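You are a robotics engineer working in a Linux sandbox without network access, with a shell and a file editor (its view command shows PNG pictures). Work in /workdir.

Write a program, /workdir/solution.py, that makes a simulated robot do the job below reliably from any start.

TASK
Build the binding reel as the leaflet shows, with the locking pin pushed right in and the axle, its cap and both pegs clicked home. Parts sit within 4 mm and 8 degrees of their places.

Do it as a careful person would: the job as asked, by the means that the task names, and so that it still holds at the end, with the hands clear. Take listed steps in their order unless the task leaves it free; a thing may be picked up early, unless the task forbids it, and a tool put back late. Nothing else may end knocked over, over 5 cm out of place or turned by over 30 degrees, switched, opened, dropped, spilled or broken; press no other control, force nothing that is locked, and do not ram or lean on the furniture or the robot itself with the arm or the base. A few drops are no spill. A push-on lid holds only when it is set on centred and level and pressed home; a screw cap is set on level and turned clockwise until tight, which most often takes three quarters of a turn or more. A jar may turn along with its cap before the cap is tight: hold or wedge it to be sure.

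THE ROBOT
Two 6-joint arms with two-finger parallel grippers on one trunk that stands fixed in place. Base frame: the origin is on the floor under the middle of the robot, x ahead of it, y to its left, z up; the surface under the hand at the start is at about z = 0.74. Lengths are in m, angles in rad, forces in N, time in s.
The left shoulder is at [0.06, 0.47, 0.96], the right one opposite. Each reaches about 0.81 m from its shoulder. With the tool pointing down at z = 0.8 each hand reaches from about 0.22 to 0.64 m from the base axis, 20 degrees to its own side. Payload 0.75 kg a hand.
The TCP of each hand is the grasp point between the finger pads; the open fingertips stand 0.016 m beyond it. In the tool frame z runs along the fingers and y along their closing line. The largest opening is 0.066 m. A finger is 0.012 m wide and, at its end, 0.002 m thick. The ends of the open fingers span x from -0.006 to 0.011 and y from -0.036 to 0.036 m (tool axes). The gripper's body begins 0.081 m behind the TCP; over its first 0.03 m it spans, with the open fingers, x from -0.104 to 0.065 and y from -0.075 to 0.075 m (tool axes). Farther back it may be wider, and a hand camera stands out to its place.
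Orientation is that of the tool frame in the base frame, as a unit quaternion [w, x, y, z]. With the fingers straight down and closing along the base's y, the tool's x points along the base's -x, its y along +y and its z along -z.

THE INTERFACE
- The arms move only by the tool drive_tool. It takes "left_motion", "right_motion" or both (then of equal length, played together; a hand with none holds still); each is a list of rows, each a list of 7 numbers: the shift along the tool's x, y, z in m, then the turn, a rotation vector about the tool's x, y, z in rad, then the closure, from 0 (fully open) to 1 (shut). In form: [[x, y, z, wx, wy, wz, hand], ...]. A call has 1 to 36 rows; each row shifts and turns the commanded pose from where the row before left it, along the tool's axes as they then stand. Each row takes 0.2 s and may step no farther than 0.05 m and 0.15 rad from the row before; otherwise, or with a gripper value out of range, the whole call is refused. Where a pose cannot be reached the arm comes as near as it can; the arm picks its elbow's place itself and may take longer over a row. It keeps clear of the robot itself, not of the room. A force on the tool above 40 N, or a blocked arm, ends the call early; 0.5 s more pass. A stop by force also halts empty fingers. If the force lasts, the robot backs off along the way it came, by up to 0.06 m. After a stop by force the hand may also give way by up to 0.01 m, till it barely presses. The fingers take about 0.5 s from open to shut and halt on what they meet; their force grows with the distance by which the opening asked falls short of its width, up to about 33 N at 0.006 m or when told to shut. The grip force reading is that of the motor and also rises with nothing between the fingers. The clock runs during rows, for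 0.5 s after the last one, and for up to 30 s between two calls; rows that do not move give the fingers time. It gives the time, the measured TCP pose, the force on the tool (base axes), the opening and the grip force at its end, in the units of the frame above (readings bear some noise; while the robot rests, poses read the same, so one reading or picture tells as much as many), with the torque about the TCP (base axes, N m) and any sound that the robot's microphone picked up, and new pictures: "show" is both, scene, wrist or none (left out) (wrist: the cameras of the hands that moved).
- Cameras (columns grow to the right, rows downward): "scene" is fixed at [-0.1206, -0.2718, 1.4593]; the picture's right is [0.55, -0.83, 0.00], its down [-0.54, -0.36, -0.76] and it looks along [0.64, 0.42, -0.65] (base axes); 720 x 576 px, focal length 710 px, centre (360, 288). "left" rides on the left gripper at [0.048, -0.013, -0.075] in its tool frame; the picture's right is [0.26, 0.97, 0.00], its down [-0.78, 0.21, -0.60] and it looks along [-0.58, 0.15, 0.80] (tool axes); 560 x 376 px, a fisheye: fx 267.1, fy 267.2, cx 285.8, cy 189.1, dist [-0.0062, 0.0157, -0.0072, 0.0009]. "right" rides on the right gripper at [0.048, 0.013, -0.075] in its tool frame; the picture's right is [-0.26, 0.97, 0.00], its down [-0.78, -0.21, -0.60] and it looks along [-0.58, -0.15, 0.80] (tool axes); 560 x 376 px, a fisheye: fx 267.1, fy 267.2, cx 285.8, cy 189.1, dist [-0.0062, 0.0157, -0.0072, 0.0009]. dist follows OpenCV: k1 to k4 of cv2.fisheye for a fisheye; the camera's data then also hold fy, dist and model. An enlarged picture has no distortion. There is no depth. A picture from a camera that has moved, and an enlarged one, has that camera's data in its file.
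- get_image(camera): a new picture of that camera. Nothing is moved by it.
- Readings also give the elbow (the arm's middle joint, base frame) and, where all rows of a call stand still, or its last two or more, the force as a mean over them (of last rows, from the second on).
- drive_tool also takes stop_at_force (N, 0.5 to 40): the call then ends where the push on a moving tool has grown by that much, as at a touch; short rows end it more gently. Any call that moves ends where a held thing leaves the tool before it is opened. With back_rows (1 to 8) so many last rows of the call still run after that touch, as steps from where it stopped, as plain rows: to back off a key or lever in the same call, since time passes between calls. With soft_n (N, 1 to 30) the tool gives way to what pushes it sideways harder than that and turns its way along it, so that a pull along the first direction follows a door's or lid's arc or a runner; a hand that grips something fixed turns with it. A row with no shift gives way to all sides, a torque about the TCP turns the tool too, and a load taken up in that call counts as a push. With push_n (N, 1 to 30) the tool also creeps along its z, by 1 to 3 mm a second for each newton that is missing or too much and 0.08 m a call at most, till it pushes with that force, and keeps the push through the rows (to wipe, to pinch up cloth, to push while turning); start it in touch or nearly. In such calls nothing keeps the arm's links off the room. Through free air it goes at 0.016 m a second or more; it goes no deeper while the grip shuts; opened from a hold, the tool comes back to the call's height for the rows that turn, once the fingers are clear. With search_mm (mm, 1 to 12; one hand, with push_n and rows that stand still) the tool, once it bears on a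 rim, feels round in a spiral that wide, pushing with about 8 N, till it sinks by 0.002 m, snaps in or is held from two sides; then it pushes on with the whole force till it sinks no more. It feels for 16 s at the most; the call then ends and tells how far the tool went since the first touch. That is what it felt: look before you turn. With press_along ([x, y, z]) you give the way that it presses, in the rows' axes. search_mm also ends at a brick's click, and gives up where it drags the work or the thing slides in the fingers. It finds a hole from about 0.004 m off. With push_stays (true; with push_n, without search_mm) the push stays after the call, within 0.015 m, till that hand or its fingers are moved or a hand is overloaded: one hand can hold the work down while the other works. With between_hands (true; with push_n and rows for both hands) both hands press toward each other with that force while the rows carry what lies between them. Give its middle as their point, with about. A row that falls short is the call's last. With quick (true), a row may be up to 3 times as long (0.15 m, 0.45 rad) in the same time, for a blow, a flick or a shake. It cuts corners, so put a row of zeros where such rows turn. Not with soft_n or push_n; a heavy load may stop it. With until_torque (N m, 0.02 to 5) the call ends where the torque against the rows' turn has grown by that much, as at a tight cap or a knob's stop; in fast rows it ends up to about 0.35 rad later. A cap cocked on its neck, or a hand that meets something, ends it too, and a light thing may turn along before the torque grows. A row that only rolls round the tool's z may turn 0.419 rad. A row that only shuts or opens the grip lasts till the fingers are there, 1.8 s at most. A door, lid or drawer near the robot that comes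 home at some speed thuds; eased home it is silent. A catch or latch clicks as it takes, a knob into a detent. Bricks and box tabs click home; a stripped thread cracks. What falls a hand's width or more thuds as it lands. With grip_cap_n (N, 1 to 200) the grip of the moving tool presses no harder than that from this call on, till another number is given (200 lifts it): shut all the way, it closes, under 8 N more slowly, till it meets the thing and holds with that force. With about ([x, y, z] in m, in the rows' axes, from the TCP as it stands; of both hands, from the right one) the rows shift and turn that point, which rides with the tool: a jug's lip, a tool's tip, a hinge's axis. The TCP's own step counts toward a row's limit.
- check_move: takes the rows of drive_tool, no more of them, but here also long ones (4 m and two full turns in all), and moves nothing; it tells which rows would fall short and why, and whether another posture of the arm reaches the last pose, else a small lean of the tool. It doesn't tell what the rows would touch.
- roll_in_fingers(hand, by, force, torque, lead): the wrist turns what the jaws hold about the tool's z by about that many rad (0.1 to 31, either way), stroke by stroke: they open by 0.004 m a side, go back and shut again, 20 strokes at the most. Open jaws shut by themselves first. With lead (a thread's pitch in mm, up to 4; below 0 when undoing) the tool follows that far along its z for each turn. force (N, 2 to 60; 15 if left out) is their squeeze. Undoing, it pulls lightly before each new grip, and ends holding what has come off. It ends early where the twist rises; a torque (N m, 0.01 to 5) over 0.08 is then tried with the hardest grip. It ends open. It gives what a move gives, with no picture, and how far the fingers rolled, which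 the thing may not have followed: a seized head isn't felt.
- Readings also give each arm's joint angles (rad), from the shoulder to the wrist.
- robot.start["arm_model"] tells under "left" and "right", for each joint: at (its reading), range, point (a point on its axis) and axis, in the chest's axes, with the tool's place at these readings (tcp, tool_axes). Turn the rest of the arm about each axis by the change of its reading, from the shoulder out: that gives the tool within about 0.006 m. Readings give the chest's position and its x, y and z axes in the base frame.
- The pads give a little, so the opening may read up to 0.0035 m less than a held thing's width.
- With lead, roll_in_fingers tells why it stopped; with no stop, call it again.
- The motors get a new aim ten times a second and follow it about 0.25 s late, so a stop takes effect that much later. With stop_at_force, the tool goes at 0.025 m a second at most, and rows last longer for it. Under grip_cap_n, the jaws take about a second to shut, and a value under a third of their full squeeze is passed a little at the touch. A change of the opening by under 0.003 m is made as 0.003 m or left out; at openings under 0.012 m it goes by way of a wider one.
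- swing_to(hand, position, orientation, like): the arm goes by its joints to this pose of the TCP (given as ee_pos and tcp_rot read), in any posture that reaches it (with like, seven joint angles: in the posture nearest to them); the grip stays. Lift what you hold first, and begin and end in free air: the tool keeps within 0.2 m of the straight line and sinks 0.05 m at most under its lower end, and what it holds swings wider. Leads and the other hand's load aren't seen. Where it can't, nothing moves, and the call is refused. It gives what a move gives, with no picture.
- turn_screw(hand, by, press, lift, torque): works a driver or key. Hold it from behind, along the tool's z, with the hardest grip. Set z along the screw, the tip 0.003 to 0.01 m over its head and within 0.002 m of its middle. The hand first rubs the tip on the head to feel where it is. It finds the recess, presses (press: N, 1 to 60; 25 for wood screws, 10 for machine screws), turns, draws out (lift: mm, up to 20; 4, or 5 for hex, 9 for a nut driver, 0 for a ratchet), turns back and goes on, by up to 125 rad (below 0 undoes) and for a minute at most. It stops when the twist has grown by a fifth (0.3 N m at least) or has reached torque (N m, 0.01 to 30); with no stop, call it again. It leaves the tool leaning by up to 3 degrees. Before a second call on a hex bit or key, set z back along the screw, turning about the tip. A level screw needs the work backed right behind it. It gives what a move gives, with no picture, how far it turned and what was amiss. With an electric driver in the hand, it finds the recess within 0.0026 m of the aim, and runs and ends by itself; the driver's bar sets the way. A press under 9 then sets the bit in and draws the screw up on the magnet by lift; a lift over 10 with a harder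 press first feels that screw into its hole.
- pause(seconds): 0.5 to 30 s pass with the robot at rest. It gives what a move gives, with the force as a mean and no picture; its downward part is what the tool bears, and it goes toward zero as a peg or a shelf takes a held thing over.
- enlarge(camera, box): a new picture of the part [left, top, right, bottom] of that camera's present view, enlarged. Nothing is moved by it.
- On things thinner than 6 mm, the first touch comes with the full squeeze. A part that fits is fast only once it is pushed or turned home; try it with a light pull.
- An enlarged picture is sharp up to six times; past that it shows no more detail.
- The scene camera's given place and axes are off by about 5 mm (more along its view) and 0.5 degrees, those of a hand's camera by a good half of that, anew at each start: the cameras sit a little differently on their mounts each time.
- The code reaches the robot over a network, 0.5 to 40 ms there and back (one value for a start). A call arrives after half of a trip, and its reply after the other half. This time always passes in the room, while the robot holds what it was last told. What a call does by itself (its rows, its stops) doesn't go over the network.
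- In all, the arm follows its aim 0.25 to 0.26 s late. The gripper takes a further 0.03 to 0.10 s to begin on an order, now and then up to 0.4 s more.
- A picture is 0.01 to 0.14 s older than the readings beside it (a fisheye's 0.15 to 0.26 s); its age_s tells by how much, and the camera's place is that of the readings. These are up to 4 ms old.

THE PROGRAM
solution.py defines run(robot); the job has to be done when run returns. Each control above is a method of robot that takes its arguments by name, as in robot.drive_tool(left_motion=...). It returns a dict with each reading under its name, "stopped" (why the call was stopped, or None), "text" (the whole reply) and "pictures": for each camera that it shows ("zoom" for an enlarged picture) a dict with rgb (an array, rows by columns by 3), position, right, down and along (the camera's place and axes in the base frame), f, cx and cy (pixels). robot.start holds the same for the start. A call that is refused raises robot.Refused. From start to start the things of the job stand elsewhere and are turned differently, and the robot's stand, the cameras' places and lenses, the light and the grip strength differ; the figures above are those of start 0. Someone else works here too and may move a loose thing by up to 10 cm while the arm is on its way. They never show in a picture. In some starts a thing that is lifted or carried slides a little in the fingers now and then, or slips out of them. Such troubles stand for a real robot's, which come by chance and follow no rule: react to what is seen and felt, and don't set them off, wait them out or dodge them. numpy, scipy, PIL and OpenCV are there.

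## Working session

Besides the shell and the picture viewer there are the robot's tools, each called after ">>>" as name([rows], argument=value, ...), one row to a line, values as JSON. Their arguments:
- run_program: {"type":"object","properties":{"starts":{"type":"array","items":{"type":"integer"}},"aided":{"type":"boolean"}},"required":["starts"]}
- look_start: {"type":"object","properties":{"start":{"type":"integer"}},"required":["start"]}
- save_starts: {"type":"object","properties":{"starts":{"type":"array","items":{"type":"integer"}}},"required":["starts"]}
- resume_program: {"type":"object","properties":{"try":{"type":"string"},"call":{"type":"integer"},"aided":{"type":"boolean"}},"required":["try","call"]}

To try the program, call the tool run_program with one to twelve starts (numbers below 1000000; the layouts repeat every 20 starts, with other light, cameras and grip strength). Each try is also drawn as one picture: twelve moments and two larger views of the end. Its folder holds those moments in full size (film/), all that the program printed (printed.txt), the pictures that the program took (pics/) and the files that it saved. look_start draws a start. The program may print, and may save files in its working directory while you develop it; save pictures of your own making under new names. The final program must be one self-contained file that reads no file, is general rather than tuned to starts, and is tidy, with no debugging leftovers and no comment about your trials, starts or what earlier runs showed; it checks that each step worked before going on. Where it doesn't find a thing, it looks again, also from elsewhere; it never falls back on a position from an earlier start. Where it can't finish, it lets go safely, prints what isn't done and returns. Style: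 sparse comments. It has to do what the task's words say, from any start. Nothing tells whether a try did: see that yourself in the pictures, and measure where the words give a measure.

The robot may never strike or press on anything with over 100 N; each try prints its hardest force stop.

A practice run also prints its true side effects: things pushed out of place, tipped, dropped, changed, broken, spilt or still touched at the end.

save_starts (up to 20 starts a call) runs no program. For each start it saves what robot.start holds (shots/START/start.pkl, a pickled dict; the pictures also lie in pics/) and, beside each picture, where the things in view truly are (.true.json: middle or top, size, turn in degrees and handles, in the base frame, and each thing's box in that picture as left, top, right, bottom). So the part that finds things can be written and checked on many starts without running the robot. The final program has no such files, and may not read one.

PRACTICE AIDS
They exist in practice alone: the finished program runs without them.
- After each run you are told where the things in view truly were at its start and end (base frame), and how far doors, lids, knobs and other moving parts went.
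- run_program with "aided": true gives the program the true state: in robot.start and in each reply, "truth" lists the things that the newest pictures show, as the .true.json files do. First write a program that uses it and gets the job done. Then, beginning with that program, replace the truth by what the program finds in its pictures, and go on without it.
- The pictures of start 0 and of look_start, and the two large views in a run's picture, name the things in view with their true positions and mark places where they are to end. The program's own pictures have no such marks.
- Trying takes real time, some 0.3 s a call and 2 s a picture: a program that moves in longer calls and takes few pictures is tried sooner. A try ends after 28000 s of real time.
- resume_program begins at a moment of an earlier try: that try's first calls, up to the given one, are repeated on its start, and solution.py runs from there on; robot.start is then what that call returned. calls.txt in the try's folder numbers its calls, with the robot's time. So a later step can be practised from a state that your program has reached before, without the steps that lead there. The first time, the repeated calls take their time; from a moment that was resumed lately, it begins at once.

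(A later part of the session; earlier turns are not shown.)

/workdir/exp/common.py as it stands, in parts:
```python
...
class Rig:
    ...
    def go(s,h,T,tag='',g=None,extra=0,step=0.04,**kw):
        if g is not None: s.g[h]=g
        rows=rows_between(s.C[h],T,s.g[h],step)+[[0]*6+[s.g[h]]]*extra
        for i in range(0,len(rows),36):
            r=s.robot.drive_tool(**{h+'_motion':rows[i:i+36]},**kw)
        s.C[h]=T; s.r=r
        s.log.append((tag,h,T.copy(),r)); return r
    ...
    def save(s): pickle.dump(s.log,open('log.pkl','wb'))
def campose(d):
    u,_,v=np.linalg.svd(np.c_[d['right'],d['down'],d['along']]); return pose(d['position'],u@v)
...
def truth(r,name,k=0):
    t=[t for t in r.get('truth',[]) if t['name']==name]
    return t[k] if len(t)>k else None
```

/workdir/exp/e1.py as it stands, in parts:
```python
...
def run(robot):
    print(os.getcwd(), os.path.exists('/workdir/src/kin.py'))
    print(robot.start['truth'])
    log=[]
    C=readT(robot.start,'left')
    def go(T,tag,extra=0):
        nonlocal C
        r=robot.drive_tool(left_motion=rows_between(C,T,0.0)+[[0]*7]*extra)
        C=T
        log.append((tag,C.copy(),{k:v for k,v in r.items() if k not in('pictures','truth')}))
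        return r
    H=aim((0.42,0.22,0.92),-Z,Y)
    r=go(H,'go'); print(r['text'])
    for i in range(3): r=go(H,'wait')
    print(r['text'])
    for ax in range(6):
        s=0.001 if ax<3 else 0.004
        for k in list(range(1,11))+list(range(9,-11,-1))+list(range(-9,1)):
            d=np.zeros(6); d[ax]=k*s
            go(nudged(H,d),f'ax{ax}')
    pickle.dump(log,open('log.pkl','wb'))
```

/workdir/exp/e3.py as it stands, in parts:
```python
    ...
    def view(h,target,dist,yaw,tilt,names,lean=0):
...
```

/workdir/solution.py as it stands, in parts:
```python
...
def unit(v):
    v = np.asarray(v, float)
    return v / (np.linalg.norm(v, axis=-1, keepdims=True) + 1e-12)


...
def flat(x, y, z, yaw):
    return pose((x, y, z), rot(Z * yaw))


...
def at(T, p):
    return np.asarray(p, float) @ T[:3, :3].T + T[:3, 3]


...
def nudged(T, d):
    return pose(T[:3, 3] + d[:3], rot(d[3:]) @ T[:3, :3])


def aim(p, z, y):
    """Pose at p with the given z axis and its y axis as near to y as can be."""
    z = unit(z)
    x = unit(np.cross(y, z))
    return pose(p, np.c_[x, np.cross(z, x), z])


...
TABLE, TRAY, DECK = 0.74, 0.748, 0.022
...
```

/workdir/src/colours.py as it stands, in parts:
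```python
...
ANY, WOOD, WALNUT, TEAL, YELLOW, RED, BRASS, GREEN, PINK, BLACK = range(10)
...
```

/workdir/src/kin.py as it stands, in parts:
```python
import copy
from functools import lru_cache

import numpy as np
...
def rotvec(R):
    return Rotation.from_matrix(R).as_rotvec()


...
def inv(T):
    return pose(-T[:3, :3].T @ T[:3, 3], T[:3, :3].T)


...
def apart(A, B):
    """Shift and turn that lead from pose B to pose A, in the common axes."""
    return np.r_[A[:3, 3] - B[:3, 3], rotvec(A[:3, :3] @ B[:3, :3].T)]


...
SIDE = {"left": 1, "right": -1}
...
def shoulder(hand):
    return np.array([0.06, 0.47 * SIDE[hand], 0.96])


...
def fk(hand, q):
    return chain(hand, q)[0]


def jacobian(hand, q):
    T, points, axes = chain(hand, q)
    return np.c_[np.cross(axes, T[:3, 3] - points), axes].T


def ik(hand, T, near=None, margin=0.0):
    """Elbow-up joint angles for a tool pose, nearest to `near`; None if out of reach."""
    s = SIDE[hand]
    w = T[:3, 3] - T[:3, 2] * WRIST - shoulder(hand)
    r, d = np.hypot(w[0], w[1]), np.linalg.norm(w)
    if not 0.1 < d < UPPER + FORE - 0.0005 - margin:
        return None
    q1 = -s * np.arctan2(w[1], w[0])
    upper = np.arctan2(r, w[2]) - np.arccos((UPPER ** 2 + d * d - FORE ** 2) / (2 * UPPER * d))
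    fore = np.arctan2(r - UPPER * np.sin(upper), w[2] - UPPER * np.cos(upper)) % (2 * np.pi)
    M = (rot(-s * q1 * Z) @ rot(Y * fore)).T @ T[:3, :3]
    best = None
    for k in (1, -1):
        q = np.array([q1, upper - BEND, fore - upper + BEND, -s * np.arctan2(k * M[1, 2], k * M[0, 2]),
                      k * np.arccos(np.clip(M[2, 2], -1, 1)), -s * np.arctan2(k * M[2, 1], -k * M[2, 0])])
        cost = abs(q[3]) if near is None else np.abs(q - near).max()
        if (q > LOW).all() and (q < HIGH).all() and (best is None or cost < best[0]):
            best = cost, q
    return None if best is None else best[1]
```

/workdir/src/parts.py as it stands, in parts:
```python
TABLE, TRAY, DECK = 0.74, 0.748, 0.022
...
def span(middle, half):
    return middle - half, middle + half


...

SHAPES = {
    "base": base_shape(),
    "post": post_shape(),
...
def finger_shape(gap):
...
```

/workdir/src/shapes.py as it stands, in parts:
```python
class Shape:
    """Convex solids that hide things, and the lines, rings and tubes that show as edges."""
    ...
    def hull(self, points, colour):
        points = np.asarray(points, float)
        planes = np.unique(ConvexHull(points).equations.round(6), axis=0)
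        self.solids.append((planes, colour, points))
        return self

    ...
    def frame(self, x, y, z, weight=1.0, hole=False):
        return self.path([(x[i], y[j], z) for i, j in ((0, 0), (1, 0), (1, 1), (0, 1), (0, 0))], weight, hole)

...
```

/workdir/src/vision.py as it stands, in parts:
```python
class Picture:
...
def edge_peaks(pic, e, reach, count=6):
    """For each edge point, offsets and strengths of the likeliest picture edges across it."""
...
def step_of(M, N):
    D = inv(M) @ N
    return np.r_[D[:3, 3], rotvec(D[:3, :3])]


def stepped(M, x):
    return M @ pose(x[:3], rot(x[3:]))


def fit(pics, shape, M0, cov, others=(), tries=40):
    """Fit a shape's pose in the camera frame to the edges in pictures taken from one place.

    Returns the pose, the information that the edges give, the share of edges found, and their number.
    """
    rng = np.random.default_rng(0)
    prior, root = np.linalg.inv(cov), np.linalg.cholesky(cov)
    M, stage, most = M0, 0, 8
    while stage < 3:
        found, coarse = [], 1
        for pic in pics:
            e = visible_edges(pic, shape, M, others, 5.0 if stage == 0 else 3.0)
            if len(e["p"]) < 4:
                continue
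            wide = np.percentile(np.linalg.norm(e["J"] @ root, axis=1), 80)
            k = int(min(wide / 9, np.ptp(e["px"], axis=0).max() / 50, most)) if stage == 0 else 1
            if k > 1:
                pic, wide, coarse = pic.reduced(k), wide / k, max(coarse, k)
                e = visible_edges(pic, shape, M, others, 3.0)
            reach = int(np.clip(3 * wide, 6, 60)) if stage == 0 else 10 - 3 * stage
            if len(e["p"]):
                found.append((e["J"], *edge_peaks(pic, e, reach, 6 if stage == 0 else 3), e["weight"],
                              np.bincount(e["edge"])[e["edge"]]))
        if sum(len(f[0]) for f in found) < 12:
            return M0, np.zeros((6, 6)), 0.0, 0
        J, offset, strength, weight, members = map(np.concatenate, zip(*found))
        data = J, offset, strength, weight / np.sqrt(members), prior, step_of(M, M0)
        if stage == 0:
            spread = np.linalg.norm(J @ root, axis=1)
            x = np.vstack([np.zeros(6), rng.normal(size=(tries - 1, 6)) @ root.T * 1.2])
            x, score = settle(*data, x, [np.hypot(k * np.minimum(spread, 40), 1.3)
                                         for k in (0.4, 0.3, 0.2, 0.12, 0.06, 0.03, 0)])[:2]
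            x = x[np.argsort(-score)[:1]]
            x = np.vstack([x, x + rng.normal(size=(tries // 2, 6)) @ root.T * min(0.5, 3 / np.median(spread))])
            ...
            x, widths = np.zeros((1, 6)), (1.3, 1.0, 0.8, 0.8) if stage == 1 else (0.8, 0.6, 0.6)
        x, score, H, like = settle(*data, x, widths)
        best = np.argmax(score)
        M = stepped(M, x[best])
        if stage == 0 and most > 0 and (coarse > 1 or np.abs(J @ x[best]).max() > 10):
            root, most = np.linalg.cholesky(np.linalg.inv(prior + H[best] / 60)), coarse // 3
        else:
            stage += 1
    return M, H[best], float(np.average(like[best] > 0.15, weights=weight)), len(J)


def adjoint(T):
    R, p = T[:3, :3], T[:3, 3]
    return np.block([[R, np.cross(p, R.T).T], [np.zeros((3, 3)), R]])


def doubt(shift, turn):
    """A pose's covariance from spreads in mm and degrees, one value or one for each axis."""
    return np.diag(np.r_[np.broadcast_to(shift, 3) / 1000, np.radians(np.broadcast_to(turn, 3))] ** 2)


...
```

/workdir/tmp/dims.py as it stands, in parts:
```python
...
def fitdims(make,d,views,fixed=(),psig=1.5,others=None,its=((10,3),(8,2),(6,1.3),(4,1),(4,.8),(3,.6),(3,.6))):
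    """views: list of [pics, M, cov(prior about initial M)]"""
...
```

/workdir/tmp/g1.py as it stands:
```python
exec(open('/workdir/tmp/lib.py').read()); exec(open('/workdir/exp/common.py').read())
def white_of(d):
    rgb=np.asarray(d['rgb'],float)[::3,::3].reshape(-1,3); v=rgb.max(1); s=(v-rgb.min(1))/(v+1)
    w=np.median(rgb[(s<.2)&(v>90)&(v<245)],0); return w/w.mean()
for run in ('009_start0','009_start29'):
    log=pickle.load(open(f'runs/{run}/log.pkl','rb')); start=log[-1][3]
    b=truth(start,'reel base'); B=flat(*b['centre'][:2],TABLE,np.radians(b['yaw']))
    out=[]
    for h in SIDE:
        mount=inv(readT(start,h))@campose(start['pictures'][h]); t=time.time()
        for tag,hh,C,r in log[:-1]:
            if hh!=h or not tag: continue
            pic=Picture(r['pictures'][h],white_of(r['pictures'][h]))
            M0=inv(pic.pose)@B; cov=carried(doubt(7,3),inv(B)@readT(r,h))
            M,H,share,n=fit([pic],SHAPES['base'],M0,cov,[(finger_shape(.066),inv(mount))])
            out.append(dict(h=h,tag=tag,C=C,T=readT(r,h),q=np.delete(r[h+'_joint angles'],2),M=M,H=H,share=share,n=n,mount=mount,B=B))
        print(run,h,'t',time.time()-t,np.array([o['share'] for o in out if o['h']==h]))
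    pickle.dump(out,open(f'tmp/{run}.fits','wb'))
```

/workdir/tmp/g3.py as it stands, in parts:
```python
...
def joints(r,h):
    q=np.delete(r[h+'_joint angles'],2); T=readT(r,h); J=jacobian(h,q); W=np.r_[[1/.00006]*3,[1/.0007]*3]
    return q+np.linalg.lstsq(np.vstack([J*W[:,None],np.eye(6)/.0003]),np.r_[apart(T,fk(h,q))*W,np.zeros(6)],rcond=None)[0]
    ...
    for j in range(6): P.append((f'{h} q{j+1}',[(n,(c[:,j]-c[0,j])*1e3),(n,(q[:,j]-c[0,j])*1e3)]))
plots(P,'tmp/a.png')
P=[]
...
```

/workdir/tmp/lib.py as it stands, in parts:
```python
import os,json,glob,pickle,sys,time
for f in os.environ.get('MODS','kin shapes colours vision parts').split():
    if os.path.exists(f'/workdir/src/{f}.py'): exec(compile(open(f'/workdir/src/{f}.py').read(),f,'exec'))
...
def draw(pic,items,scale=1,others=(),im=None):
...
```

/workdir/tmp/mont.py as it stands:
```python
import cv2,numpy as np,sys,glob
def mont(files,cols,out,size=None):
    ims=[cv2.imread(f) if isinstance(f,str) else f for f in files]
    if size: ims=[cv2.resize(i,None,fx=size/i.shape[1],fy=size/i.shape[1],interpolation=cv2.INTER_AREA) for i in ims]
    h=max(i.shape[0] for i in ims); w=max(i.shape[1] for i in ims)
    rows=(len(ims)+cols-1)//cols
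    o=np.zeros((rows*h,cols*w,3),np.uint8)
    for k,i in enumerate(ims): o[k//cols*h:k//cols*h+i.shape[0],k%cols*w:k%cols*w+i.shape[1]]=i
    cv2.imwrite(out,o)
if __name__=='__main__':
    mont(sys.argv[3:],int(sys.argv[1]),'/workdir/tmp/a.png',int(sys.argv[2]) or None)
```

```bash
cd /workdir && cat > exp/e9.py <<'EOF'
def run(robot):
    g=Rig(robot); h='left'; rng=np.random.default_rng(0)
    b=truth(robot.start,'reel base'); B=flat(b['centre'][0],b['centre'][1],TABLE,np.radians(b['yaw']))
    p=at(B,(0.02,0.02,DECK))
    for z,y in (((0,0,-1),Y),((.5,.3,-1),(-.3,1,0)),((0,-.8,-1),X)):
        T=aim(p-unit(z)*0.016,z,y); up=nudged(T,np.r_[0,0,.05,0,0,0])
        g.go(h,nudged(T,np.r_[0,0,.1,0,0,0]),g=1.); g.go(h,up); g.go(h,nudged(T,np.r_[0,0,-.005,0,0,0]),step=.01)
        for dz in (.015,.03): g.go(h,nudged(T,np.r_[0,0,-dz,0,0,0]),'p',extra=2)
        for i in range(6):
            g.go(h,nudged(T,np.r_[rng.uniform(-1,1,2)*.015,-.03,rng.uniform(-1,1,3)*.06]),'p',extra=2)
        g.go(h,nudged(T,np.r_[0,0,.1,0,0,0]))
    g.save()
EOF
cat src/{kin,shapes,colours,vision,parts}.py exp/common.py exp/e9.py > solution.py
```

```text
(no output)
```

>>> run_program(starts=[0,29], aided=true)

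```text
start 0: the program ran to its end; ended at 46 s after 36 calls; force stops 1, the hardest at 40 N; side effects: none; picture: runs/012_start0/film.png
truly, at the start (base frame, m): reel base middle [0.465, 0.23, 0.766], turned -24.0 degrees; reel post middle [0.579, 0.61, 0.808], turned -96.0 degrees; locking pin middle [0.432, 0.616, 0.757], turned -90.0 degrees; spacer middle [0.421, -0.079, 0.761], turned -161.0 degrees; plain disc middle [0.565, -0.047, 0.803], turned -164.0 degrees; binding roll middle [0.567, -0.114, 0.786], turned -161.0 degrees; crank disc middle [0.569, -0.195, 0.803], turned 92.0 degrees; guide bar middle [0.524, 0.49, 0.754], turned -90.0 degrees; reel axle middle [0.449, 0.513, 0.765], turned -91.0 degrees; axle cap middle [0.423, -0.161, 0.762], turned 95.0 degrees; guide peg middle [0.594, 0.52, 0.776], turned -90.0 degrees; guide peg middle [0.594, 0.46, 0.776], turned -90.0 degrees; green parts tray middle [0.492, -0.13, 0.755], turned -89.0 degrees
truly, at the end (base frame, m): reel base middle [0.465, 0.23, 0.766], turned -24.0 degrees; reel post middle [0.579, 0.61, 0.808], turned -96.0 degrees; locking pin middle [0.432, 0.616, 0.757], turned -90.0 degrees; spacer middle [0.421, -0.079, 0.761], turned -161.0 degrees; plain disc middle [0.565, -0.047, 0.803], turned -164.0 degrees; binding roll middle [0.567, -0.114, 0.786], turned -161.0 degrees; crank disc middle [0.569, -0.195, 0.803], turned 92.0 degrees; guide bar middle [0.524, 0.49, 0.754], turned -90.0 degrees; reel axle middle [0.449, 0.513, 0.765], turned -91.0 degrees; axle cap middle [0.423, -0.161, 0.762], turned 95.0 degrees; guide peg middle [0.594, 0.52, 0.776], turned -90.0 degrees; guide peg middle [0.594, 0.46, 0.776], turned -90.0 degrees;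 binding reel leaflet middle [0.795, 0.184, 0.873], turned -97.0 degrees; green parts tray middle [0.492, -0.13, 0.755], turned -89.0 degrees; red parts tray middle [0.494, 0.541, 0.754], turned -90.0 degrees

start 29: the program ran to its end; ended at 47 s after 36 calls; force stops 1, the hardest at 42 N; side effects: none; picture: runs/012_start29/film.png
truly, at the start (base frame, m): reel base middle [0.434, 0.262, 0.766], turned -86.0 degrees; reel post middle [0.529, 0.66, 0.808], turned -96.0 degrees; locking pin middle [0.382, 0.665, 0.757], turned -90.0 degrees; spacer middle [0.372, 0.011, 0.761], turned -164.0 degrees; plain disc middle [0.517, 0.038, 0.803], turned -167.0 degrees; binding roll middle [0.516, -0.029, 0.786], turned -164.0 degrees; crank disc middle [0.515, -0.11, 0.803], turned 89.0 degrees; guide bar middle [0.474, 0.588, 0.754], turned -99.0 degrees; reel axle middle [0.399, 0.562, 0.765], turned -91.0 degrees; axle cap middle [0.37, -0.071, 0.762], turned 92.0 degrees; guide peg middle [0.544, 0.57, 0.776], turned -90.0 degrees; guide peg middle [0.544, 0.51, 0.776], turned -90.0 degrees; green parts tray middle [0.441, -0.042, 0.755], turned -91.0 degrees; red parts tray middle [0.444, 0.59, 0.754], turned -90.0 degrees; binding reel leaflet middle [0.748, 0.219, 0.873], turned -81.0 degrees
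truly, at the end (base frame, m): reel base middle [0.434, 0.262, 0.766], turned -86.0 degrees; reel post middle [0.529, 0.66, 0.808], turned -96.0 degrees; locking pin middle [0.382, 0.665, 0.757], turned -90.0 degrees; spacer middle [0.372, 0.011, 0.761], turned -164.0 degrees; plain disc middle [0.517, 0.038, 0.803], turned -167.0 degrees; binding roll middle [0.516, -0.029, 0.786], turned -164.0 degrees; crank disc middle [0.515, -0.11, 0.803], turned 89.0 degrees; guide bar middle [0.474, 0.588, 0.754], turned -99.0 degrees; reel axle middle [0.399, 0.562, 0.765], turned -91.0 degrees; axle cap middle [0.37, -0.071, 0.762], turned 92.0 degrees; guide peg middle [0.544, 0.57, 0.776], turned -90.0 degrees; guide peg middle [0.544, 0.51, 0.776], turned -90.0 degrees; binding reel leaflet middle [0.748, 0.219, 0.873], turned -81.0 degrees; green parts tray middle [0.441, -0.042, 0.755], turned -91.0 degrees; red parts tray middle [0.444, 0.59, 0.754], turned -90.0 degrees
```

```bash
cd /workdir && cat > tmp/g5.py <<'EOF'
exec(open('/workdir/tmp/lib.py').read()); exec(open('/workdir/exp/common.py').read())
for f in sorted(glob.glob('runs/012*/log.pkl')):
    log=[l for l in pickle.load(open(f,'rb')) if l[0]=='p']; h='left'; D=[];Tau=[]
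    for tag,h,C,r in log:
        q=np.delete(r[h+'_joint angles'],2); c=ik(h,C,q)
        w=np.r_[r[h+'_mean force'],r[h+'_moment']]; D.append(q-c); Tau.append(jacobian(h,q).T@w)
    D=np.array(D);Tau=np.array(Tau)
    for j in range(6):
        k=np.polyfit(D[:,j],Tau[:,j],1); print(j,k,'res',np.std(Tau[:,j]-np.polyval(k,D[:,j])).round(3),'range',D[:,j].min().round(3),D[:,j].max().round(3))
    print([np.round(l[3]['left_mean force'],0).tolist() for l in log[:10]],[l[3]['stopped'] for l in log if l[3]['stopped']])
EOF
python tmp/g5.py
```

```text
Traceback (most recent call last):
  File "/workdir/tmp/g5.py", line 6, in <module>
    w=np.r_[r[h+'_mean force'],r[h+'_moment']]; D.append(q-c); Tau.append(jacobian(h,q).T@w)
            ~^^^^^^^^^^^^^^^^^
KeyError: 'left_mean force'
```

```bash
cd /workdir && cat > tmp/g5.py <<'EOF'
exec(open('/workdir/tmp/lib.py').read()); exec(open('/workdir/exp/common.py').read())
for f in sorted(glob.glob('runs/012*/log.pkl')):
    log=[l for l in pickle.load(open(f,'rb')) if l[0]=='p']; h='left'; D=[];Tau=[]
    for tag,h,C,r in log:
        q=np.delete(r[h+'_joint angles'],2); c=ik(h,C,q)
        w=np.r_[r.get(h+'_mean force',r[h+'_contact_force']),r[h+'_moment']]; D.append(q-c); Tau.append(jacobian(h,q).T@w)
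        if r['stopped']: print(len(D),r['stopped']); D.pop();Tau.pop(); break
    D=np.array(D);Tau=np.array(Tau)
    for j in range(6):
        k=np.polyfit(D[:,j],Tau[:,j],1); print(j,k,'res',np.std(Tau[:,j]-np.polyval(k,D[:,j])).round(3),'range',D[:,j].min().round(3),D[:,j].max().round(3))
    print([np.round(l[3]['left_contact_force'],0).astype(int).tolist() for l in log])
EOF
python tmp/g5.py
```

```text
3 stopped in row 2 (left hand): the force on the tool passed its limit at 40 N (the readings are from after the stop); the commanded pose is now the measured one
0 [-152.31    0.09] res 0.039 range -0.001 -0.001
1 [193.89  -3.47] res 0.0 range -0.054 -0.025
2 [625.63   2.34] res 0.0 range -0.01 -0.008
3 [11.04  0.06] res 0.029 range 0.005 0.005
4 [234.01  -1.44] res 0.0 range 0.012 0.016
5 [-22.28  -0.15] res 0.0 range -0.007 -0.005
[[-5, 2, 20], [-7, 5, 31], [-2, 1, -1], [-4, 3, 1], [3, -1, 1], [3, -1, -2], [-4, 2, 1], [-4, 2, 0], [0, 0, 2], [-3, 1, 2], [-4, 2, 4], [-2, 2, 1], [0, 0, 2], [-3, 3, 2], [2, -1, 3], [5, -3, 4], [0, -1, 2], [-1, 0, 2], [-3, 2, 4], [-3, 2, 8], [-1, 0, 2], [4, 2, 7], [-4, 2, 3], [4, -1, 7]]
3 stopped in row 2 (left hand): the force on the tool passed its limit at 42 N (the readings are from after the stop); the commanded pose is now the measured one
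0 [12.8  -0.03] res 0.072 range -0.002 -0.002
1 [181.56  -2.44] res 0.0 range -0.057 -0.03
2 [70.25 -1.95] res 0.0 range -0.009 -0.005
3 [66.53 -0.18] res 0.0 range 0.002 0.003
4 [191.91  -0.77] res 0.0 range 0.01 0.018
5 [ 4.89 -0.  ] res 0.033 range -0.0 -0.0
[[-4, 3, 18], [-12, 8, 34], [1, -1, 1], [-4, 2, 1], [2, -1, 1], [5, -3, 4], [-4, 2, 1], [-4, 2, 0], [0, 0, 2], [0, 0, 2], [-3, 4, 7], [-2, 2, 3], [-2, 0, 4], [-4, 3, 6], [2, -3, 4], [4, -4, 6], [1, 0, 2], [0, 0, 1], [-3, 0, 2], [-3, 2, 7], [-1, 0, 1], [4, 0, 3], [-3, 0, 1], [2, -1, 2]]/workdir/tmp/g5.py:10: RankWarning: Polyfit may be poorly conditioned
  k=np.polyfit(D[:,j],Tau[:,j],1); print(j,k,'res',np.std(Tau[:,j]-np.polyval(k,D[:,j])).round(3),'range',D[:,j].min().round(3),D[:,j].max().round(3))
/workdir/tmp/g5.py:10: RankWarning: Polyfit may be poorly conditioned
  k=np.polyfit(D[:,j],Tau[:,j],1); print(j,k,'res',np.std(Tau[:,j]-np.polyval(k,D[:,j])).round(3),'range',D[:,j].min().round(3),D[:,j].max().round(3))
/workdir/tmp/g5.py:10: RankWarning: Polyfit may be poorly conditioned
  k=np.polyfit(D[:,j],Tau[:,j],1); print(j,k,'res',np.std(Tau[:,j]-np.polyval(k,D[:,j])).round(3),'range',D[:,j].min().round(3),D[:,j].max().round(3))
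/workdir/tmp/g5.py:10: RankWarning: Polyfit may be poorly conditioned
  k=np.polyfit(D[:,j],Tau[:,j],1); print(j,k,'res',np.std(Tau[:,j]-np.polyval(k,D[:,j])).round(3),'range',D[:,j].min().round(3),D[:,j].max().round(3))
```

```bash
cd /workdir && sed -i 's/for dz in (.015,.03)/for dz in (.008,.016)/; s/rng.uniform(-1,1,2)\*.015,-.03,rng.uniform(-1,1,3)\*.06/rng.uniform(-1,1,2)*.012,-.014,rng.uniform(-1,1,3)*.04/; s/range(6)/range(8)/' exp/e9.py && sed -i "s/        s.C\[h\]=T; s.r=r/        s.C[h]=readT(r,h) if r['stopped'] else T; s.r=r/" exp/common.py && cat src/{kin,shapes,colours,vision,parts}.py exp/common.py exp/e9.py > solution.py; sed -i 's/012\*/013*/' tmp/g5.py
```

```text
(no output)
```

>>> run_program(starts=[29], aided=true)

```text
start 29: the program ran to its end; ended at 53 s after 42 calls; force stops 0; side effects: none; picture: runs/013_start29/film.png
truly, at the start (base frame, m): reel base middle [0.434, 0.262, 0.766], turned -86.0 degrees; reel post middle [0.529, 0.66, 0.808], turned -96.0 degrees; locking pin middle [0.382, 0.665, 0.757], turned -90.0 degrees; spacer middle [0.372, 0.011, 0.761], turned -164.0 degrees; plain disc middle [0.517, 0.038, 0.803], turned -167.0 degrees; binding roll middle [0.516, -0.029, 0.786], turned -164.0 degrees; crank disc middle [0.515, -0.11, 0.803], turned 89.0 degrees; guide bar middle [0.474, 0.588, 0.754], turned -99.0 degrees; reel axle middle [0.399, 0.562, 0.765], turned -91.0 degrees; axle cap middle [0.37, -0.071, 0.762], turned 92.0 degrees; guide peg middle [0.544, 0.57, 0.776], turned -90.0 degrees; guide peg middle [0.544, 0.51, 0.776], turned -90.0 degrees; green parts tray middle [0.441, -0.042, 0.755], turned -91.0 degrees; red parts tray middle [0.444, 0.59, 0.754], turned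 -90.0 degrees; binding reel leaflet middle [0.748, 0.219, 0.873], turned -81.0 degrees
truly, at the end (base frame, m): reel base middle [0.434, 0.262, 0.766], turned -86.0 degrees; reel post middle [0.529, 0.66, 0.808], turned -96.0 degrees; locking pin middle [0.382, 0.665, 0.757], turned -90.0 degrees; spacer middle [0.372, 0.011, 0.761], turned -164.0 degrees; plain disc middle [0.517, 0.038, 0.803], turned -167.0 degrees; binding roll middle [0.516, -0.029, 0.786], turned -164.0 degrees; crank disc middle [0.515, -0.11, 0.803], turned 89.0 degrees; guide bar middle [0.474, 0.588, 0.754], turned -99.0 degrees; reel axle middle [0.399, 0.562, 0.765], turned -91.0 degrees; axle cap middle [0.37, -0.071, 0.762], turned 92.0 degrees; guide peg middle [0.544, 0.57, 0.776], turned -90.0 degrees; guide peg middle [0.544, 0.51, 0.776], turned -90.0 degrees; binding reel leaflet middle [0.748, 0.219, 0.873], turned -81.0 degrees; green parts tray middle [0.441, -0.042, 0.755], turned -91.0 degrees; red parts tray middle [0.444, 0.59, 0.754], turned -90.0 degrees
```

```bash
cd /workdir && python tmp/g5.py 2>/dev/null
```

```text
0 [63.76 -0.07] res 0.221 range -0.028 0.027
1 [186.87  -2.64] res 1.171 range -0.038 -0.012
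2 [153.47  -0.99] res 0.816 range -0.035 0.001
3 [52.36 -0.14] res 0.309 range -0.026 0.027
4 [85.03  0.27] res 0.698 range -0.012 0.025
5 [2.89 0.02] res 0.049 range -0.019 0.009
[[-1, 2, 8], [-7, 4, 21], [-2, 2, 17], [-6, 0, 17], [-5, 3, 18], [5, -3, 13], [0, 5, 16], [0, -3, 13], [-6, 4, 19], [1, 0, 13], [-5, 3, 17], [-8, 6, 26], [-7, 6, 24], [-7, 4, 22], [0, 1, 20], [6, -4, 16], [-5, 5, 26], [-7, 6, 22], [3, -6, 16], [2, 0, 16], [-1, 1, 5], [-6, 3, 20], [-6, 2, 16], [-1, -1, 14], [-4, -3, 13], [-6, 5, 18], [6, -1, 11], [5, -3, 13], [-4, 4, 18], [-1, -3, 11]]
```

```bash
cd /workdir
python - <<'EOF'
s=open('/workdir/src/vision.py').read()
a=s.index('def fit('); b=s.index('def adjoint')
f=s[a:b]
f=f.replace('''    Returns the pose, the information that the edges give, the share of edges found, and their number.
''','''    Returns a Fit, or None if too little of the shape is in view.
''')
f=f.replace('''                found.append((e["J"], *edge_peaks(pic, e, reach, 6 if stage == 0 else 3), e["weight"],
                              np.bincount(e["edge"])[e["edge"]]))''','''                found.append((e["J"], *edge_peaks(pic, e, reach, 6 if stage == 0 else 3), e["weight"],
                              np.bincount(e["edge"])[e["edge"]], np.linalg.norm(e["J"][:, :3], axis=1)))''')
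f=f.replace("return M0, np.zeros((6, 6)), 0.0, 0","return None").replace("weight, members = map","weight, members, scale = map")
f=f.replace('''    return M, H[best], float(np.average(like[best] > 0.15, weights=weight)), len(J)
''','''    gap = offset - (J @ x[best])[:, None]
    gap = np.take_along_axis(gap, np.argmax(strength * np.exp(-gap ** 2), 1)[:, None], 1)[:, 0]
    match = like[best] / (like[best] + 0.12) * weight
    # The points of one edge share their errors, both of the picture and of the shape's measures.
    w = match / (0.3 + members * (0.15 ** 2 + (0.0001 * scale) ** 2))
    return Fit(M, (J.T * w) @ J, (J.T * w) @ gap, np.average(like[best] > 0.15, weights=weight), match.sum())
''')
s=s[:a]+'Fit = namedtuple("Fit", "pose info pull share support")\n\n\n'+f+s[b:]
open('/workdir/src/vision.py','w').write(s)
k=open('/workdir/src/kin.py').read().replace('import copy\n','import copy\nfrom collections import namedtuple\n')
k+='''

def read_pose(reply, hand):
    return pose(reply[hand + "_ee_pos"], Rotation.from_quat(np.roll(reply[hand + "_tcp_rot"], -1)).as_matrix())


def read_joints(reply, hand):
    """The six joint angles, refined by the tool's pose, which is given with more digits."""
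    q = np.delete(reply[hand + "_joint angles"], 2)
    weight = np.repeat([5.0, 0.4], 3)
    A = np.vstack([jacobian(hand, q) * weight[:, None], np.eye(6)])
    return q + np.linalg.lstsq(A, np.r_[apart(read_pose(reply, hand), fk(hand, q)) * weight, np.zeros(6)], None)[0]
'''
open('/workdir/src/kin.py','w').write(k)
EOF
cat > src/world.py <<'EOF'


class World:
    """Kalman filter over a tree of frames (hands, cameras, things) and the offsets of the arms' joints."""

    WOBBLE = doubt(0.8, 0.25)

    def __init__(self, joints):
        self.q = dict(joints)
        self.offsets = {hand: np.zeros(6) for hand in SIDE}
        self.local, self.parent, self.slot = {}, {}, {}
        self.P = np.zeros((0, 0))
        for hand in SIDE:
            self.reset(hand + " joints", np.diag([0.018, 0.015, 0.015, 0.035, 0.04, 0.06]) ** 2)
            self.put(hand, None, np.eye(4), self.WOBBLE)

    def reset(self, name, cov):
        if name not in self.slot:
            self.slot[name] = slice(len(self.P), len(self.P) + 6)
            self.P = np.pad(self.P, (0, 6))
        i = self.slot[name]
        self.P[i] = self.P[:, i] = 0
        self.P[i, i] = cov

    def put(self, name, parent, T, cov):
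        self.local[name], self.parent[name] = T, parent
        self.reset(name, cov)

    def loosen(self, name, cov):
        self.P[self.slot[name], self.slot[name]] += cov

    def moved(self, hand, q):
        """What the joint offsets don't explain of a hand's place changes as the arm moves."""
        keep, i = np.exp(-np.linalg.norm(q - self.q[hand]) / 0.8), self.slot[hand]
        self.P[i] *= keep
        self.P[:, i] *= keep
        self.loosen(hand, (1 - keep ** 2) * self.WOBBLE)
        self.local[hand], self.q[hand] = stepped(np.eye(4), keep * step_of(np.eye(4), self.local[hand])), q

    def tool(self, hand, q):
        return fk(hand, q + self.offsets[hand]) @ self.local[hand]

    def joints_for(self, hand, T, near=None, margin=0.0):
        q = ik(hand, T @ inv(self.local[hand]), near, margin)
        return None if q is None else q - self.offsets[hand]

    def pose(self, name):
        if name in SIDE:
            return self.tool(name, self.q[name])
        return np.eye(4) if name is None else self.pose(self.parent[name]) @ self.local[name]

    def slope(self, name):
        """How the frame shifts and turns, in its own axes, with each of the filter's states."""
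        if name is None:
            return np.zeros((6, len(self.P)))
        J = adjoint(inv(self.local[name])) @ self.slope(self.parent[name])
        J[:, self.slot[name]] = np.eye(6)
        if name in SIDE:
            back = np.kron(np.eye(2), self.pose(name)[:3, :3].T)
            J[:, self.slot[name + " joints"]] = back @ jacobian(name, self.q[name] + self.offsets[name])
        return J

    def relation(self, a, b):
        M = inv(self.pose(a)) @ self.pose(b)
        return M, self.slope(b) - adjoint(inv(M)) @ self.slope(a)

    def between(self, a, b):
        """The pose of b in the frame of a, and its covariance in the axes of b."""
        M, J = self.relation(a, b)
        return M, J @ self.P @ J.T

    def attach(self, name, parent):
        (M, J), i = self.relation(parent, name), self.slot[name]
        self.P[i] = J @ self.P
        self.P[:, i] = self.P @ J.T
        self.local[name], self.parent[name] = M, parent

    def observe(self, a, b, seen):
        local, offsets, x = dict(self.local), dict(self.offsets), np.zeros(len(self.P))
        soften = np.linalg.inv(np.eye(6) + seen.info @ doubt(0.08, 0.06))
        info, pull = soften @ seen.info, soften @ seen.pull
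        for _ in range(3):
            M, J = self.relation(a, b)
            gain = self.P @ J.T @ np.linalg.inv(np.eye(6) + info @ J @ self.P @ J.T)
            x = gain @ (pull + info @ (J @ x - step_of(seen.pose, M)))
            self.local = {name: stepped(T, x[self.slot[name]]) for name, T in local.items()}
            self.offsets = {hand: offsets[hand] + x[self.slot[hand + " joints"]] for hand in SIDE}
        self.P -= gain @ info @ J @ self.P
        self.P = (self.P + self.P.T) / 2
EOF
python - <<'EOF'
exec(open('/workdir/tmp/lib.py').read()); exec(open('/workdir/exp/common.py').read())
np.set_printoptions(precision=4)
for s in range(0,20,3):
    st=pickle.load(open(f'/workdir/shots/{s}/start.pkl','rb'))
    print(st['chest position'],*[ (inv(read_pose(st,h))@campose(st['pictures'][h]))[:3,3] for h in SIDE],apart(read_pose(st,'left'),fk('left',read_joints(st,'left')))*1000, st['pictures']['left']['f'],st['pictures']['left']['rgb'].shape)
EOF
cat tmp/models.py | head -5; cat exp/e3.py | head -20
```

```text
[-0.0, 0.0, 0.96] [ 0.0478 -0.0129 -0.0746] [ 0.0484  0.0127 -0.0745] [-0.0235 -0.1379 -0.0124  0.1936 -1.924   0.9017] 267.1 (376, 560, 3)
[-0.0, 0.0001, 0.96] [ 0.048  -0.0128 -0.0744] [ 0.0484  0.0121 -0.0744] [-0.0053 -0.0868 -0.0155 -1.3281 -0.785  -0.239 ] 267.1 (376, 560, 3)
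[-0.0001, 0.0001, 0.9598] [ 0.0481 -0.0128 -0.0746] [ 0.0481  0.0128 -0.0745] [ 0.0271 -0.0428 -0.0266 -0.0562 -2.8074  0.0682] 267.1 (376, 560, 3)
[-0.0, 0.0, 0.9601] [ 0.0483 -0.0133 -0.0742] [ 0.0488  0.0131 -0.0745] [-0.0546  0.1274  0.0079 -0.6366 -0.6823  0.9036] 267.1 (376, 560, 3)
[-0.0001, -0.0, 0.96] [ 0.048  -0.0127 -0.0744] [ 0.0481  0.0124 -0.0745] [-0.0633 -0.0339  0.0219  0.0563 -1.5705  1.2417] 267.1 (376, 560, 3)
[-0.0001, 0.0, 0.9602] [ 0.0481 -0.0131 -0.0744] [ 0.0486  0.0127 -0.0746] [-0.0412  0.1412 -0.0565 -0.4601 -0.4308 -0.5385] 267.1 (376, 560, 3)
[0.0, 0.0001, 0.9599] [ 0.0481 -0.0127 -0.0746] [ 0.0484  0.0125 -0.0744] [-0.0349 -0.0328 -0.0597  0.403  -1.4835  1.0457] 267.1 (376, 560, 3)
WOOD,DARK,TEAL,YELLOW,RED,BLACK,STEEL,BRASS=range(1,9)
def mm(d): return type('P',(),{k:v/1000 for k,v in d.items()})
def m_base(p):
    s=Shape().box((-.13,.13),(-p.w,p.w),(0,p.h),DARK,foot=0.3)
    s.box((p.sx-p.ox,p.sx+p.ox),(p.sy-p.oy,p.sy+p.oy),(p.h,p.top),DARK,foot=.3)
def run(robot):
    g=Rig(robot)
    tr={t['name']:t for t in robot.start['truth']}
    def c(n): return np.array(tr[n]['centre'])
    def view(h,target,dist,yaw,tilt,names,lean=0):
        R=rot(Z*np.radians(yaw))@rot(-Y*np.radians(tilt))@rot(X*np.radians(lean))@aim((0,0,0),-Z,Y)[:3,:3]
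        cam=np.array([0.048,-0.013*SIDE[h],-0.075]); d=unit([-0.36,0.09*SIDE[h],0.93])
        T=pose(target-R@(cam+d*dist),R)
        if ik(h,T,margin=0.005) is None or T[2,3]<0.80: print('skip',names,yaw,tilt,T[:3,3]); return
        U=g.C[h].copy(); U[2,3]=max(U[2,3],0.95); g.go(h,U); U=T.copy(); U[2,3]=max(U[2,3],.95); g.go(h,U)
        g.go(h,T,extra=3)
        g.pic(h,'wide')
        for n,rad in names:
            zoom_at(g,h,c(n),rad,n)
    g.go('right',aim((0.3,-0.35,1.05),-Z,Y))
    B=flat(*c('reel base')[:2],0.762,np.radians(tr['reel base']['yaw']))
    tr['socket']={'centre':at(B,(-.08,.02,.02))}; tr['holes']={'centre':at(B,(-.025,-.065,0))}
    bs=[('reel base',.15),('socket',.055),('holes',.045)]
    view('left',c('reel base'),.26,0,0,bs)
    view('left',c('reel base'),.24,-60,15,bs)
```

```bash
cd /workdir && cat > tmp/g6.py <<'EOF'
exec(open('/workdir/tmp/lib.py').read()); exec(open('/workdir/exp/common.py').read())
log=pickle.load(open('runs/009_start0/log.pkl','rb'))
for h in SIDE:
    L=[l[3] for l in log[:-1] if l[1]==h and l[0]]
    for name,f in (('quat',lambda r:read_pose(r,h)),('joints',lambda r:fk(h,np.delete(r[h+'_joint angles'],2))),('fused',lambda r:fk(h,read_joints(r,h)))):
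        Ms=[inv(f(r))@campose(r['pictures'][h]) for r in L]
        d=np.array([apart(M,Ms[0]) for M in Ms])*1000
        print(h,name,d.std(0),Ms[0][:3,3]*1000+d.mean(0)[:3])
    d=np.array([apart(read_pose(r,h),fk(h,np.delete(r[h+'_joint angles'],2))) for r in L])*1000; print(d.mean(0),d.std(0))
EOF
python tmp/g6.py
```

```text
left quat [0.18 0.16 0.17 0.82 0.77 0.85] [ 48.24 -12.86 -74.41]
left joints [0.25 0.26 0.24 0.77 0.91 0.87] [ 48.21 -12.92 -74.33]
left fused [0.15 0.17 0.16 0.51 0.49 0.7 ] [ 48.27 -12.9  -74.35]
[ 0.07 -0.03 -0.04 -0.31 -0.76  0.76] [0.25 0.26 0.29 1.05 1.22 1.14]
right quat [0.18 0.19 0.18 0.89 0.86 0.71] [ 48.13  13.02 -74.46]
right joints [0.38 0.34 0.28 0.81 0.81 0.93] [ 48.11  13.09 -74.42]
right fused [0.15 0.15 0.17 0.44 0.33 0.64] [ 48.16  13.06 -74.42]
[ 0.03  0.06  0.06  1.01  0.48 -0.65] [0.38 0.27 0.47 1.08 1.12 1.23]
```

```bash
cd /workdir && sed -i 's/weight = np.repeat(\[5.0, 0.4\], 3)/weight = np.repeat([5.5, 0.75], 3)/' src/kin.py && sed -i "s/'kin shapes colours vision parts'/'kin shapes colours vision parts world eyes arm plan job'/" tmp/lib.py && python - <<'EOF'
p=open('/workdir/src/parts.py').read()
p=p.replace('''SHAPES = {
''','''def tray_shape(colour):
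    s = Shape().hull([(x, y, z) for x in span(0, 0.143) for y in span(0, 0.118) for z in (0, TRAY - TABLE)], colour)
    for k in (1, -1):
        for xs, ys in ((span(k * 0.1465, 0.0035), span(0, 0.125)), (span(0, 0.15), span(k * 0.1215, 0.0035))):
            s.hull([(x, y, z) for x in xs for y in ys for z in (0, RIM)], WOOD)
    s.frame(span(0, 0.15), span(0, 0.125), RIM).frame(span(0, 0.15), span(0, 0.125), 0, 0.3)
    return s.frame(span(0, 0.143), span(0, 0.118), RIM).frame(span(0, 0.143), span(0, 0.118), TRAY - TABLE, 0.3)


RIM = 0.014
SHAPES = {
    "red tray": tray_shape(PINK),
    "green tray": tray_shape(GREEN),
''')
open('/workdir/src/parts.py','w').write(p)
EOF
cat > tmp/h1.py <<'EOF'
exec(open('/workdir/tmp/lib.py').read()); exec(open('/workdir/exp/common.py').read()); exec(open('/workdir/tmp/dims.py').read())
exec(open('/workdir/tmp/g1.py').read().split('for run in')[0].split('\n',1)[1])
def mm(d): return type('P',(),{k:v/1000 for k,v in d.items()})
log=pickle.load(open('runs/009_start0/log.pkl','rb')); start=log[-1][3]
W=World({h:read_joints(start,h) for h in SIDE})
for h in SIDE: W.put(h+' camera',h,inv(W.pose(h))@campose(start['pictures'][h]),doubt((3,3,5),.35))
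ON=doubt((10,10,.3),(.1,.1,4))
W.put('base',None,flat(.465,.23,TABLE,np.radians(-24)),doubt((.5,.5,.3),(.1,.1,.3))); W.put('red tray',None,flat(.494,.541,TABLE,0),ON); W.put('green tray',None,flat(.492,-.13,TABLE,.017),ON)
views={'red tray':[],'green tray':[]}
for tag,h,C,r in log[:-1]:
    if tag!='B': continue
    W.moved(h,read_joints(r,h)); pic=Picture(r['pictures'][h],white_of(r['pictures'][h])); cam=h+' camera'; out=[]
    fing=[(finger_shape(.066),inv(W.local[cam]))]
    for n in ('base','red tray','green tray'):
        M,cov=W.between(cam,n); f=fit([pic],SHAPES[n],M,cov*2+doubt(.5,.2),fing)
        if f and f.support>60:
            out.append((n,round(f.share,2),int(f.support),(np.linalg.norm(step_of(M,f.pose)[:3])*1000).round(1)))
            if f.share>.5: W.observe(cam,n,f)
            if n in views and f.support>180: views[n].append([[pic],W.between(cam,n)[0],doubt(.7,.15),fing])
    if len(views['red tray'])<4: print(h,out)
for n in ('red tray','green tray'): print(n,W.pose(n)[:3,3]*1000,np.degrees(rotvec(W.pose(n)[:3,:3])),len(views[n]))
print({h:W.offsets[h]*1000 for h in SIDE})
def mt(p):
    s=Shape().hull([(x,y,z) for x in span(0,p.ix) for y in span(0,p.iy) for z in (0,.008)],ANY)
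    for k in (1,-1):
        for xs,ys in (((k*p.ix,k*p.ox),span(0,p.oy)),(span(0,p.ox),(k*p.iy,k*p.oy))): s.hull([(x,y,z) for x in xs for y in ys for z in (0,p.rim)],ANY)
    return s.frame(span(0,p.ox),span(0,p.oy),p.rim).frame(span(0,p.ox),span(0,p.oy),0,.3).frame(span(0,p.ix),span(0,p.iy),p.rim).frame(span(0,p.ix),span(0,p.iy),.008,.3)
for n in views:
    v=views[n][:10]; fitdims(mt,dict(ix=143,iy=118,ox=150,oy=125,rim=14),[x[:3] for x in v],others=[x[3] for x in v],its=((4,1.3),(3,1),(3,.8),(3,.6),(3,.6)))
v=views['red tray'][0]; im=draw(v[0][0],[(SHAPES['red tray'],v[1])],2,v[3]); cv2.imwrite('tmp/a.png',im)
pickle.dump(W.__dict__,open('tmp/W0.pkl','wb'))
EOF
python tmp/h1.py
```

```text
left [('base', np.float64(0.93), 276, np.float64(2.9)), ('red tray', np.float64(0.33), 141, np.float64(9.9))]
left [('base', np.float64(0.95), 317, np.float64(0.8)), ('green tray', np.float64(0.34), 93, np.float64(2.4))]
left [('base', np.float64(0.96), 210, np.float64(1.0)), ('red tray', np.float64(0.79), 68, np.float64(3.1)), ('green tray', np.float64(0.35), 76, np.float64(4.4))]
left [('base', np.float64(0.94), 306, np.float64(2.6)), ('red tray', np.float64(0.37), 104, np.float64(2.0))]
left [('base', np.float64(0.93), 280, np.float64(1.2)), ('red tray', np.float64(0.49), 168, np.float64(1.9))]
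left [('base', np.float64(0.88), 358, np.float64(0.3)), ('red tray', np.float64(0.45), 147, np.float64(2.5))]
left [('base', np.float64(0.9), 335, np.float64(1.7)), ('red tray', np.float64(0.62), 92, np.float64(2.7)), ('green tray', np.float64(0.47), 167, np.float64(2.3))]
left [('base', np.float64(0.92), 269, np.float64(0.9)), ('red tray', np.float64(0.33), 149, np.float64(1.2))]
left [('base', np.float64(0.97), 349, np.float64(0.2)), ('green tray', np.float64(0.44), 137, np.float64(0.8))]
left [('base', np.float64(0.95), 301, np.float64(1.7)), ('red tray', np.float64(0.54), 139, np.float64(2.7))]
left [('base', np.float64(0.98), 257, np.float64(1.1)), ('red tray', np.float64(0.48), 192, np.float64(1.5))]
left [('base', np.float64(0.95), 306, np.float64(0.6)), ('red tray', np.float64(0.5), 113, np.float64(3.4)), ('green tray', np.float64(0.46), 103, np.float64(1.2))]
left [('base', np.float64(0.96), 269, np.float64(1.5)), ('red tray', np.float64(0.39), 117, np.float64(1.2))]
left [('base', np.float64(0.91), 315, np.float64(1.1)), ('red tray', np.float64(0.41), 178, np.float64(1.0))]
left [('base', np.float64(0.97), 255, np.float64(1.9)), ('green tray', np.float64(0.33), 86, np.float64(4.5))]
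left [('base', np.float64(0.97), 309, np.float64(0.4)), ('green tray', np.float64(0.39), 80, np.float64(1.5))]
left [('base', np.float64(0.96), 323, np.float64(0.5)), ('red tray', np.float64(0.38), 83, np.float64(1.2))]
left [('base', np.float64(0.95), 316, np.float64(0.8)), ('red tray', np.float64(0.53), 104, np.float64(0.7)), ('green tray', np.float64(0.63), 82, np.float64(3.2))]
left [('base', np.float64(0.95), 300, np.float64(0.3)), ('red tray', np.float64(0.44), 72, np.float64(3.2)), ('green tray', np.float64(0.42), 121, np.float64(0.5))]
left [('base', np.float64(0.99), 248, np.float64(0.2)), ('red tray', np.float64(0.54), 178, np.float64(2.4))]
left [('base', np.float64(0.95), 357, np.float64(0.7)), ('green tray', np.float64(0.34), 96, np.float64(0.3))]
left [('base', np.float64(0.99), 315, np.float64(0.6)), ('red tray', np.float64(0.4), 129, np.float64(0.6))]
left [('base', np.float64(0.98), 238, np.float64(1.3)), ('red tray', np.float64(0.5), 84, np.float64(1.2)), ('green tray', np.float64(0.36), 76, np.float64(0.5))]
left [('base', np.float64(0.94), 343, np.float64(0.3)), ('red tray', np.float64(0.45), 101, np.float64(2.5)), ('green tray', np.float64(0.39), 114, np.float64(0.9))]
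left [('base', np.float64(0.97), 309, np.float64(0.5)), ('red tray', np.float64(0.76), 181, np.float64(0.7))]
left [('base', np.float64(0.97), 339, np.float64(0.9)), ('red tray', np.float64(0.56), 94, np.float64(1.7))]
right [('base', np.float64(0.93), 248, np.float64(35.8)), ('red tray', np.float64(0.48), 172, np.float64(2.3))]
right [('base', np.float64(0.92), 260, np.float64(5.5)), ('red tray', np.float64(0.32), 78, np.float64(0.8))]
right [('base', np.float64(0.88), 226, np.float64(3.3)), ('red tray', np.float64(0.46), 146, np.float64(1.4))]
right [('base', np.float64(0.93), 281, np.float64(3.1)), ('red tray', np.float64(0.34), 88, np.float64(1.0))]
right [('base', np.float64(0.95), 155, np.float64(4.3))]
right [('base', np.float64(0.93), 224, np.float64(3.1)), ('red tray', np.float64(0.4), 101, np.float64(0.8))]
right [('base', np.float64(0.96), 282, np.float64(1.9)), ('green tray', np.float64(0.38), 78, np.float64(0.4))]
right [('base', np.float64(0.9), 230, np.float64(2.0)), ('red tray', np.float64(0.46), 113, np.float64(1.9))]
right [('base', np.float64(0.94), 274, np.float64(1.2)), ('red tray', np.float64(0.53), 122, np.float64(2.1)), ('green tray', np.float64(0.42), 96, np.float64(0.8))]
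right [('base', np.float64(0.93), 276, np.float64(0.7)), ('red tray', np.float64(0.43), 88, np.float64(1.2)), ('green tray', np.float64(0.34), 65, np.float64(1.0))]
right [('base', np.float64(0.91), 255, np.float64(1.1)), ('red tray', np.float64(0.5), 167, np.float64(1.5))]
right [('base', np.float64(0.99), 170, np.float64(1.4)), ('green tray', np.float64(0.18), 74, np.float64(0.9))]
right [('base', np.float64(0.94), 239, np.float64(2.2)), ('red tray', np.float64(0.33), 81, np.float64(0.8))]
right [('base', np.float64(0.96), 221, np.float64(2.4)), ('red tray', np.float64(0.47), 144, np.float64(1.5))]
right [('base', np.float64(0.98), 193, np.float64(1.3))]
right [('base', np.float64(0.97), 276, np.float64(1.0)), ('red tray', np.float64(0.26), 74, np.float64(1.0)), ('green tray', np.float64(0.45), 70, np.float64(0.9))]
right [('base', np.float64(0.94), 282, np.float64(1.8)), ('red tray', np.float64(0.48), 162, np.float64(0.5))]
right [('base', np.float64(0.93), 220, np.float64(2.2)), ('red tray', np.float64(0.51), 103, np.float64(0.6)), ('green tray', np.float64(0.51), 139, np.float64(2.0))]
right [('base', np.float64(0.91), 162, np.float64(1.2)), ('red tray', np.float64(0.48), 138, np.float64(1.2))]
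right [('base', np.float64(0.93), 242, np.float64(1.6)), ('red tray', np.float64(0.41), 125, np.float64(0.8))]
right [('base', np.float64(0.92), 253, np.float64(0.5)), ('red tray', np.float64(0.87), 77, np.float64(1.6))]
right [('base', np.float64(0.89), 213, np.float64(1.9)), ('red tray', np.float64(0.42), 125, np.float64(0.7)), ('green tray', np.float64(0.48), 80, np.float64(0.6))]
right [('base', np.float64(0.95), 236, np.float64(2.8)), ('red tray', np.float64(0.49), 150, np.float64(1.6))]
right [('base', np.float64(0.98), 183, np.float64(0.4)), ('red tray', np.float64(0.38), 93, np.float64(1.2))]
right [('base', np.float64(0.9), 253, np.float64(1.3)), ('red tray', np.float64(0.44), 138, np.float64(0.6)), ('green tray', np.float64(0.42), 71, np.float64(0.9))]
right [('base', np.float64(0.91), 228, np.float64(0.4)), ('red tray', np.float64(0.38), 109, np.float64(0.5))]
red tray [492.35 538.34 739.4 ] [ 0.02 -0.22 -0.32] 2
green tray [ 487.48 -129.27  739.62] [-0.14 -0.1   1.1 ] 0
{'left': array([ 1.63, -0.79, -0.77, -3.09, 11.28, 24.77]), 'right': array([-14.72,   6.84,  -5.8 ,  12.3 ,  49.51, -96.39])}
ix=145.71(0.34) iy=118.03(0.34) ox=149.99(0.36) oy=122.74(0.34) rim=10.91(0.43) inl 0.86Traceback (most recent call last):
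  File "/workdir/tmp/h1.py", line 29, in <module>
    v=views[n][:10]; fitdims(mt,dict(ix=143,iy=118,ox=150,oy=125,rim=14),[x[:3] for x in v],others=[x[3] for x in v],its=((4,1.3),(3,1),(3,.8),(3,.6),(3,.6)))
                     ~~~~~~~^^^^^^^^^^^^^^^^^^^^^^^^^^^^^^^^^^^^^^^^^^^^^^^^^^^^^^^^^^^^^^^^^^^^^^^^^^^^^^^^^^^^^^^^^^^^^^^^^^^^^^^^^^^^^^^^^^^^^^^^^^^^^^^^^^
  File "<string>", line 21, in fitdims
ValueError: not enough values to unpack (expected 4, got 0)
```

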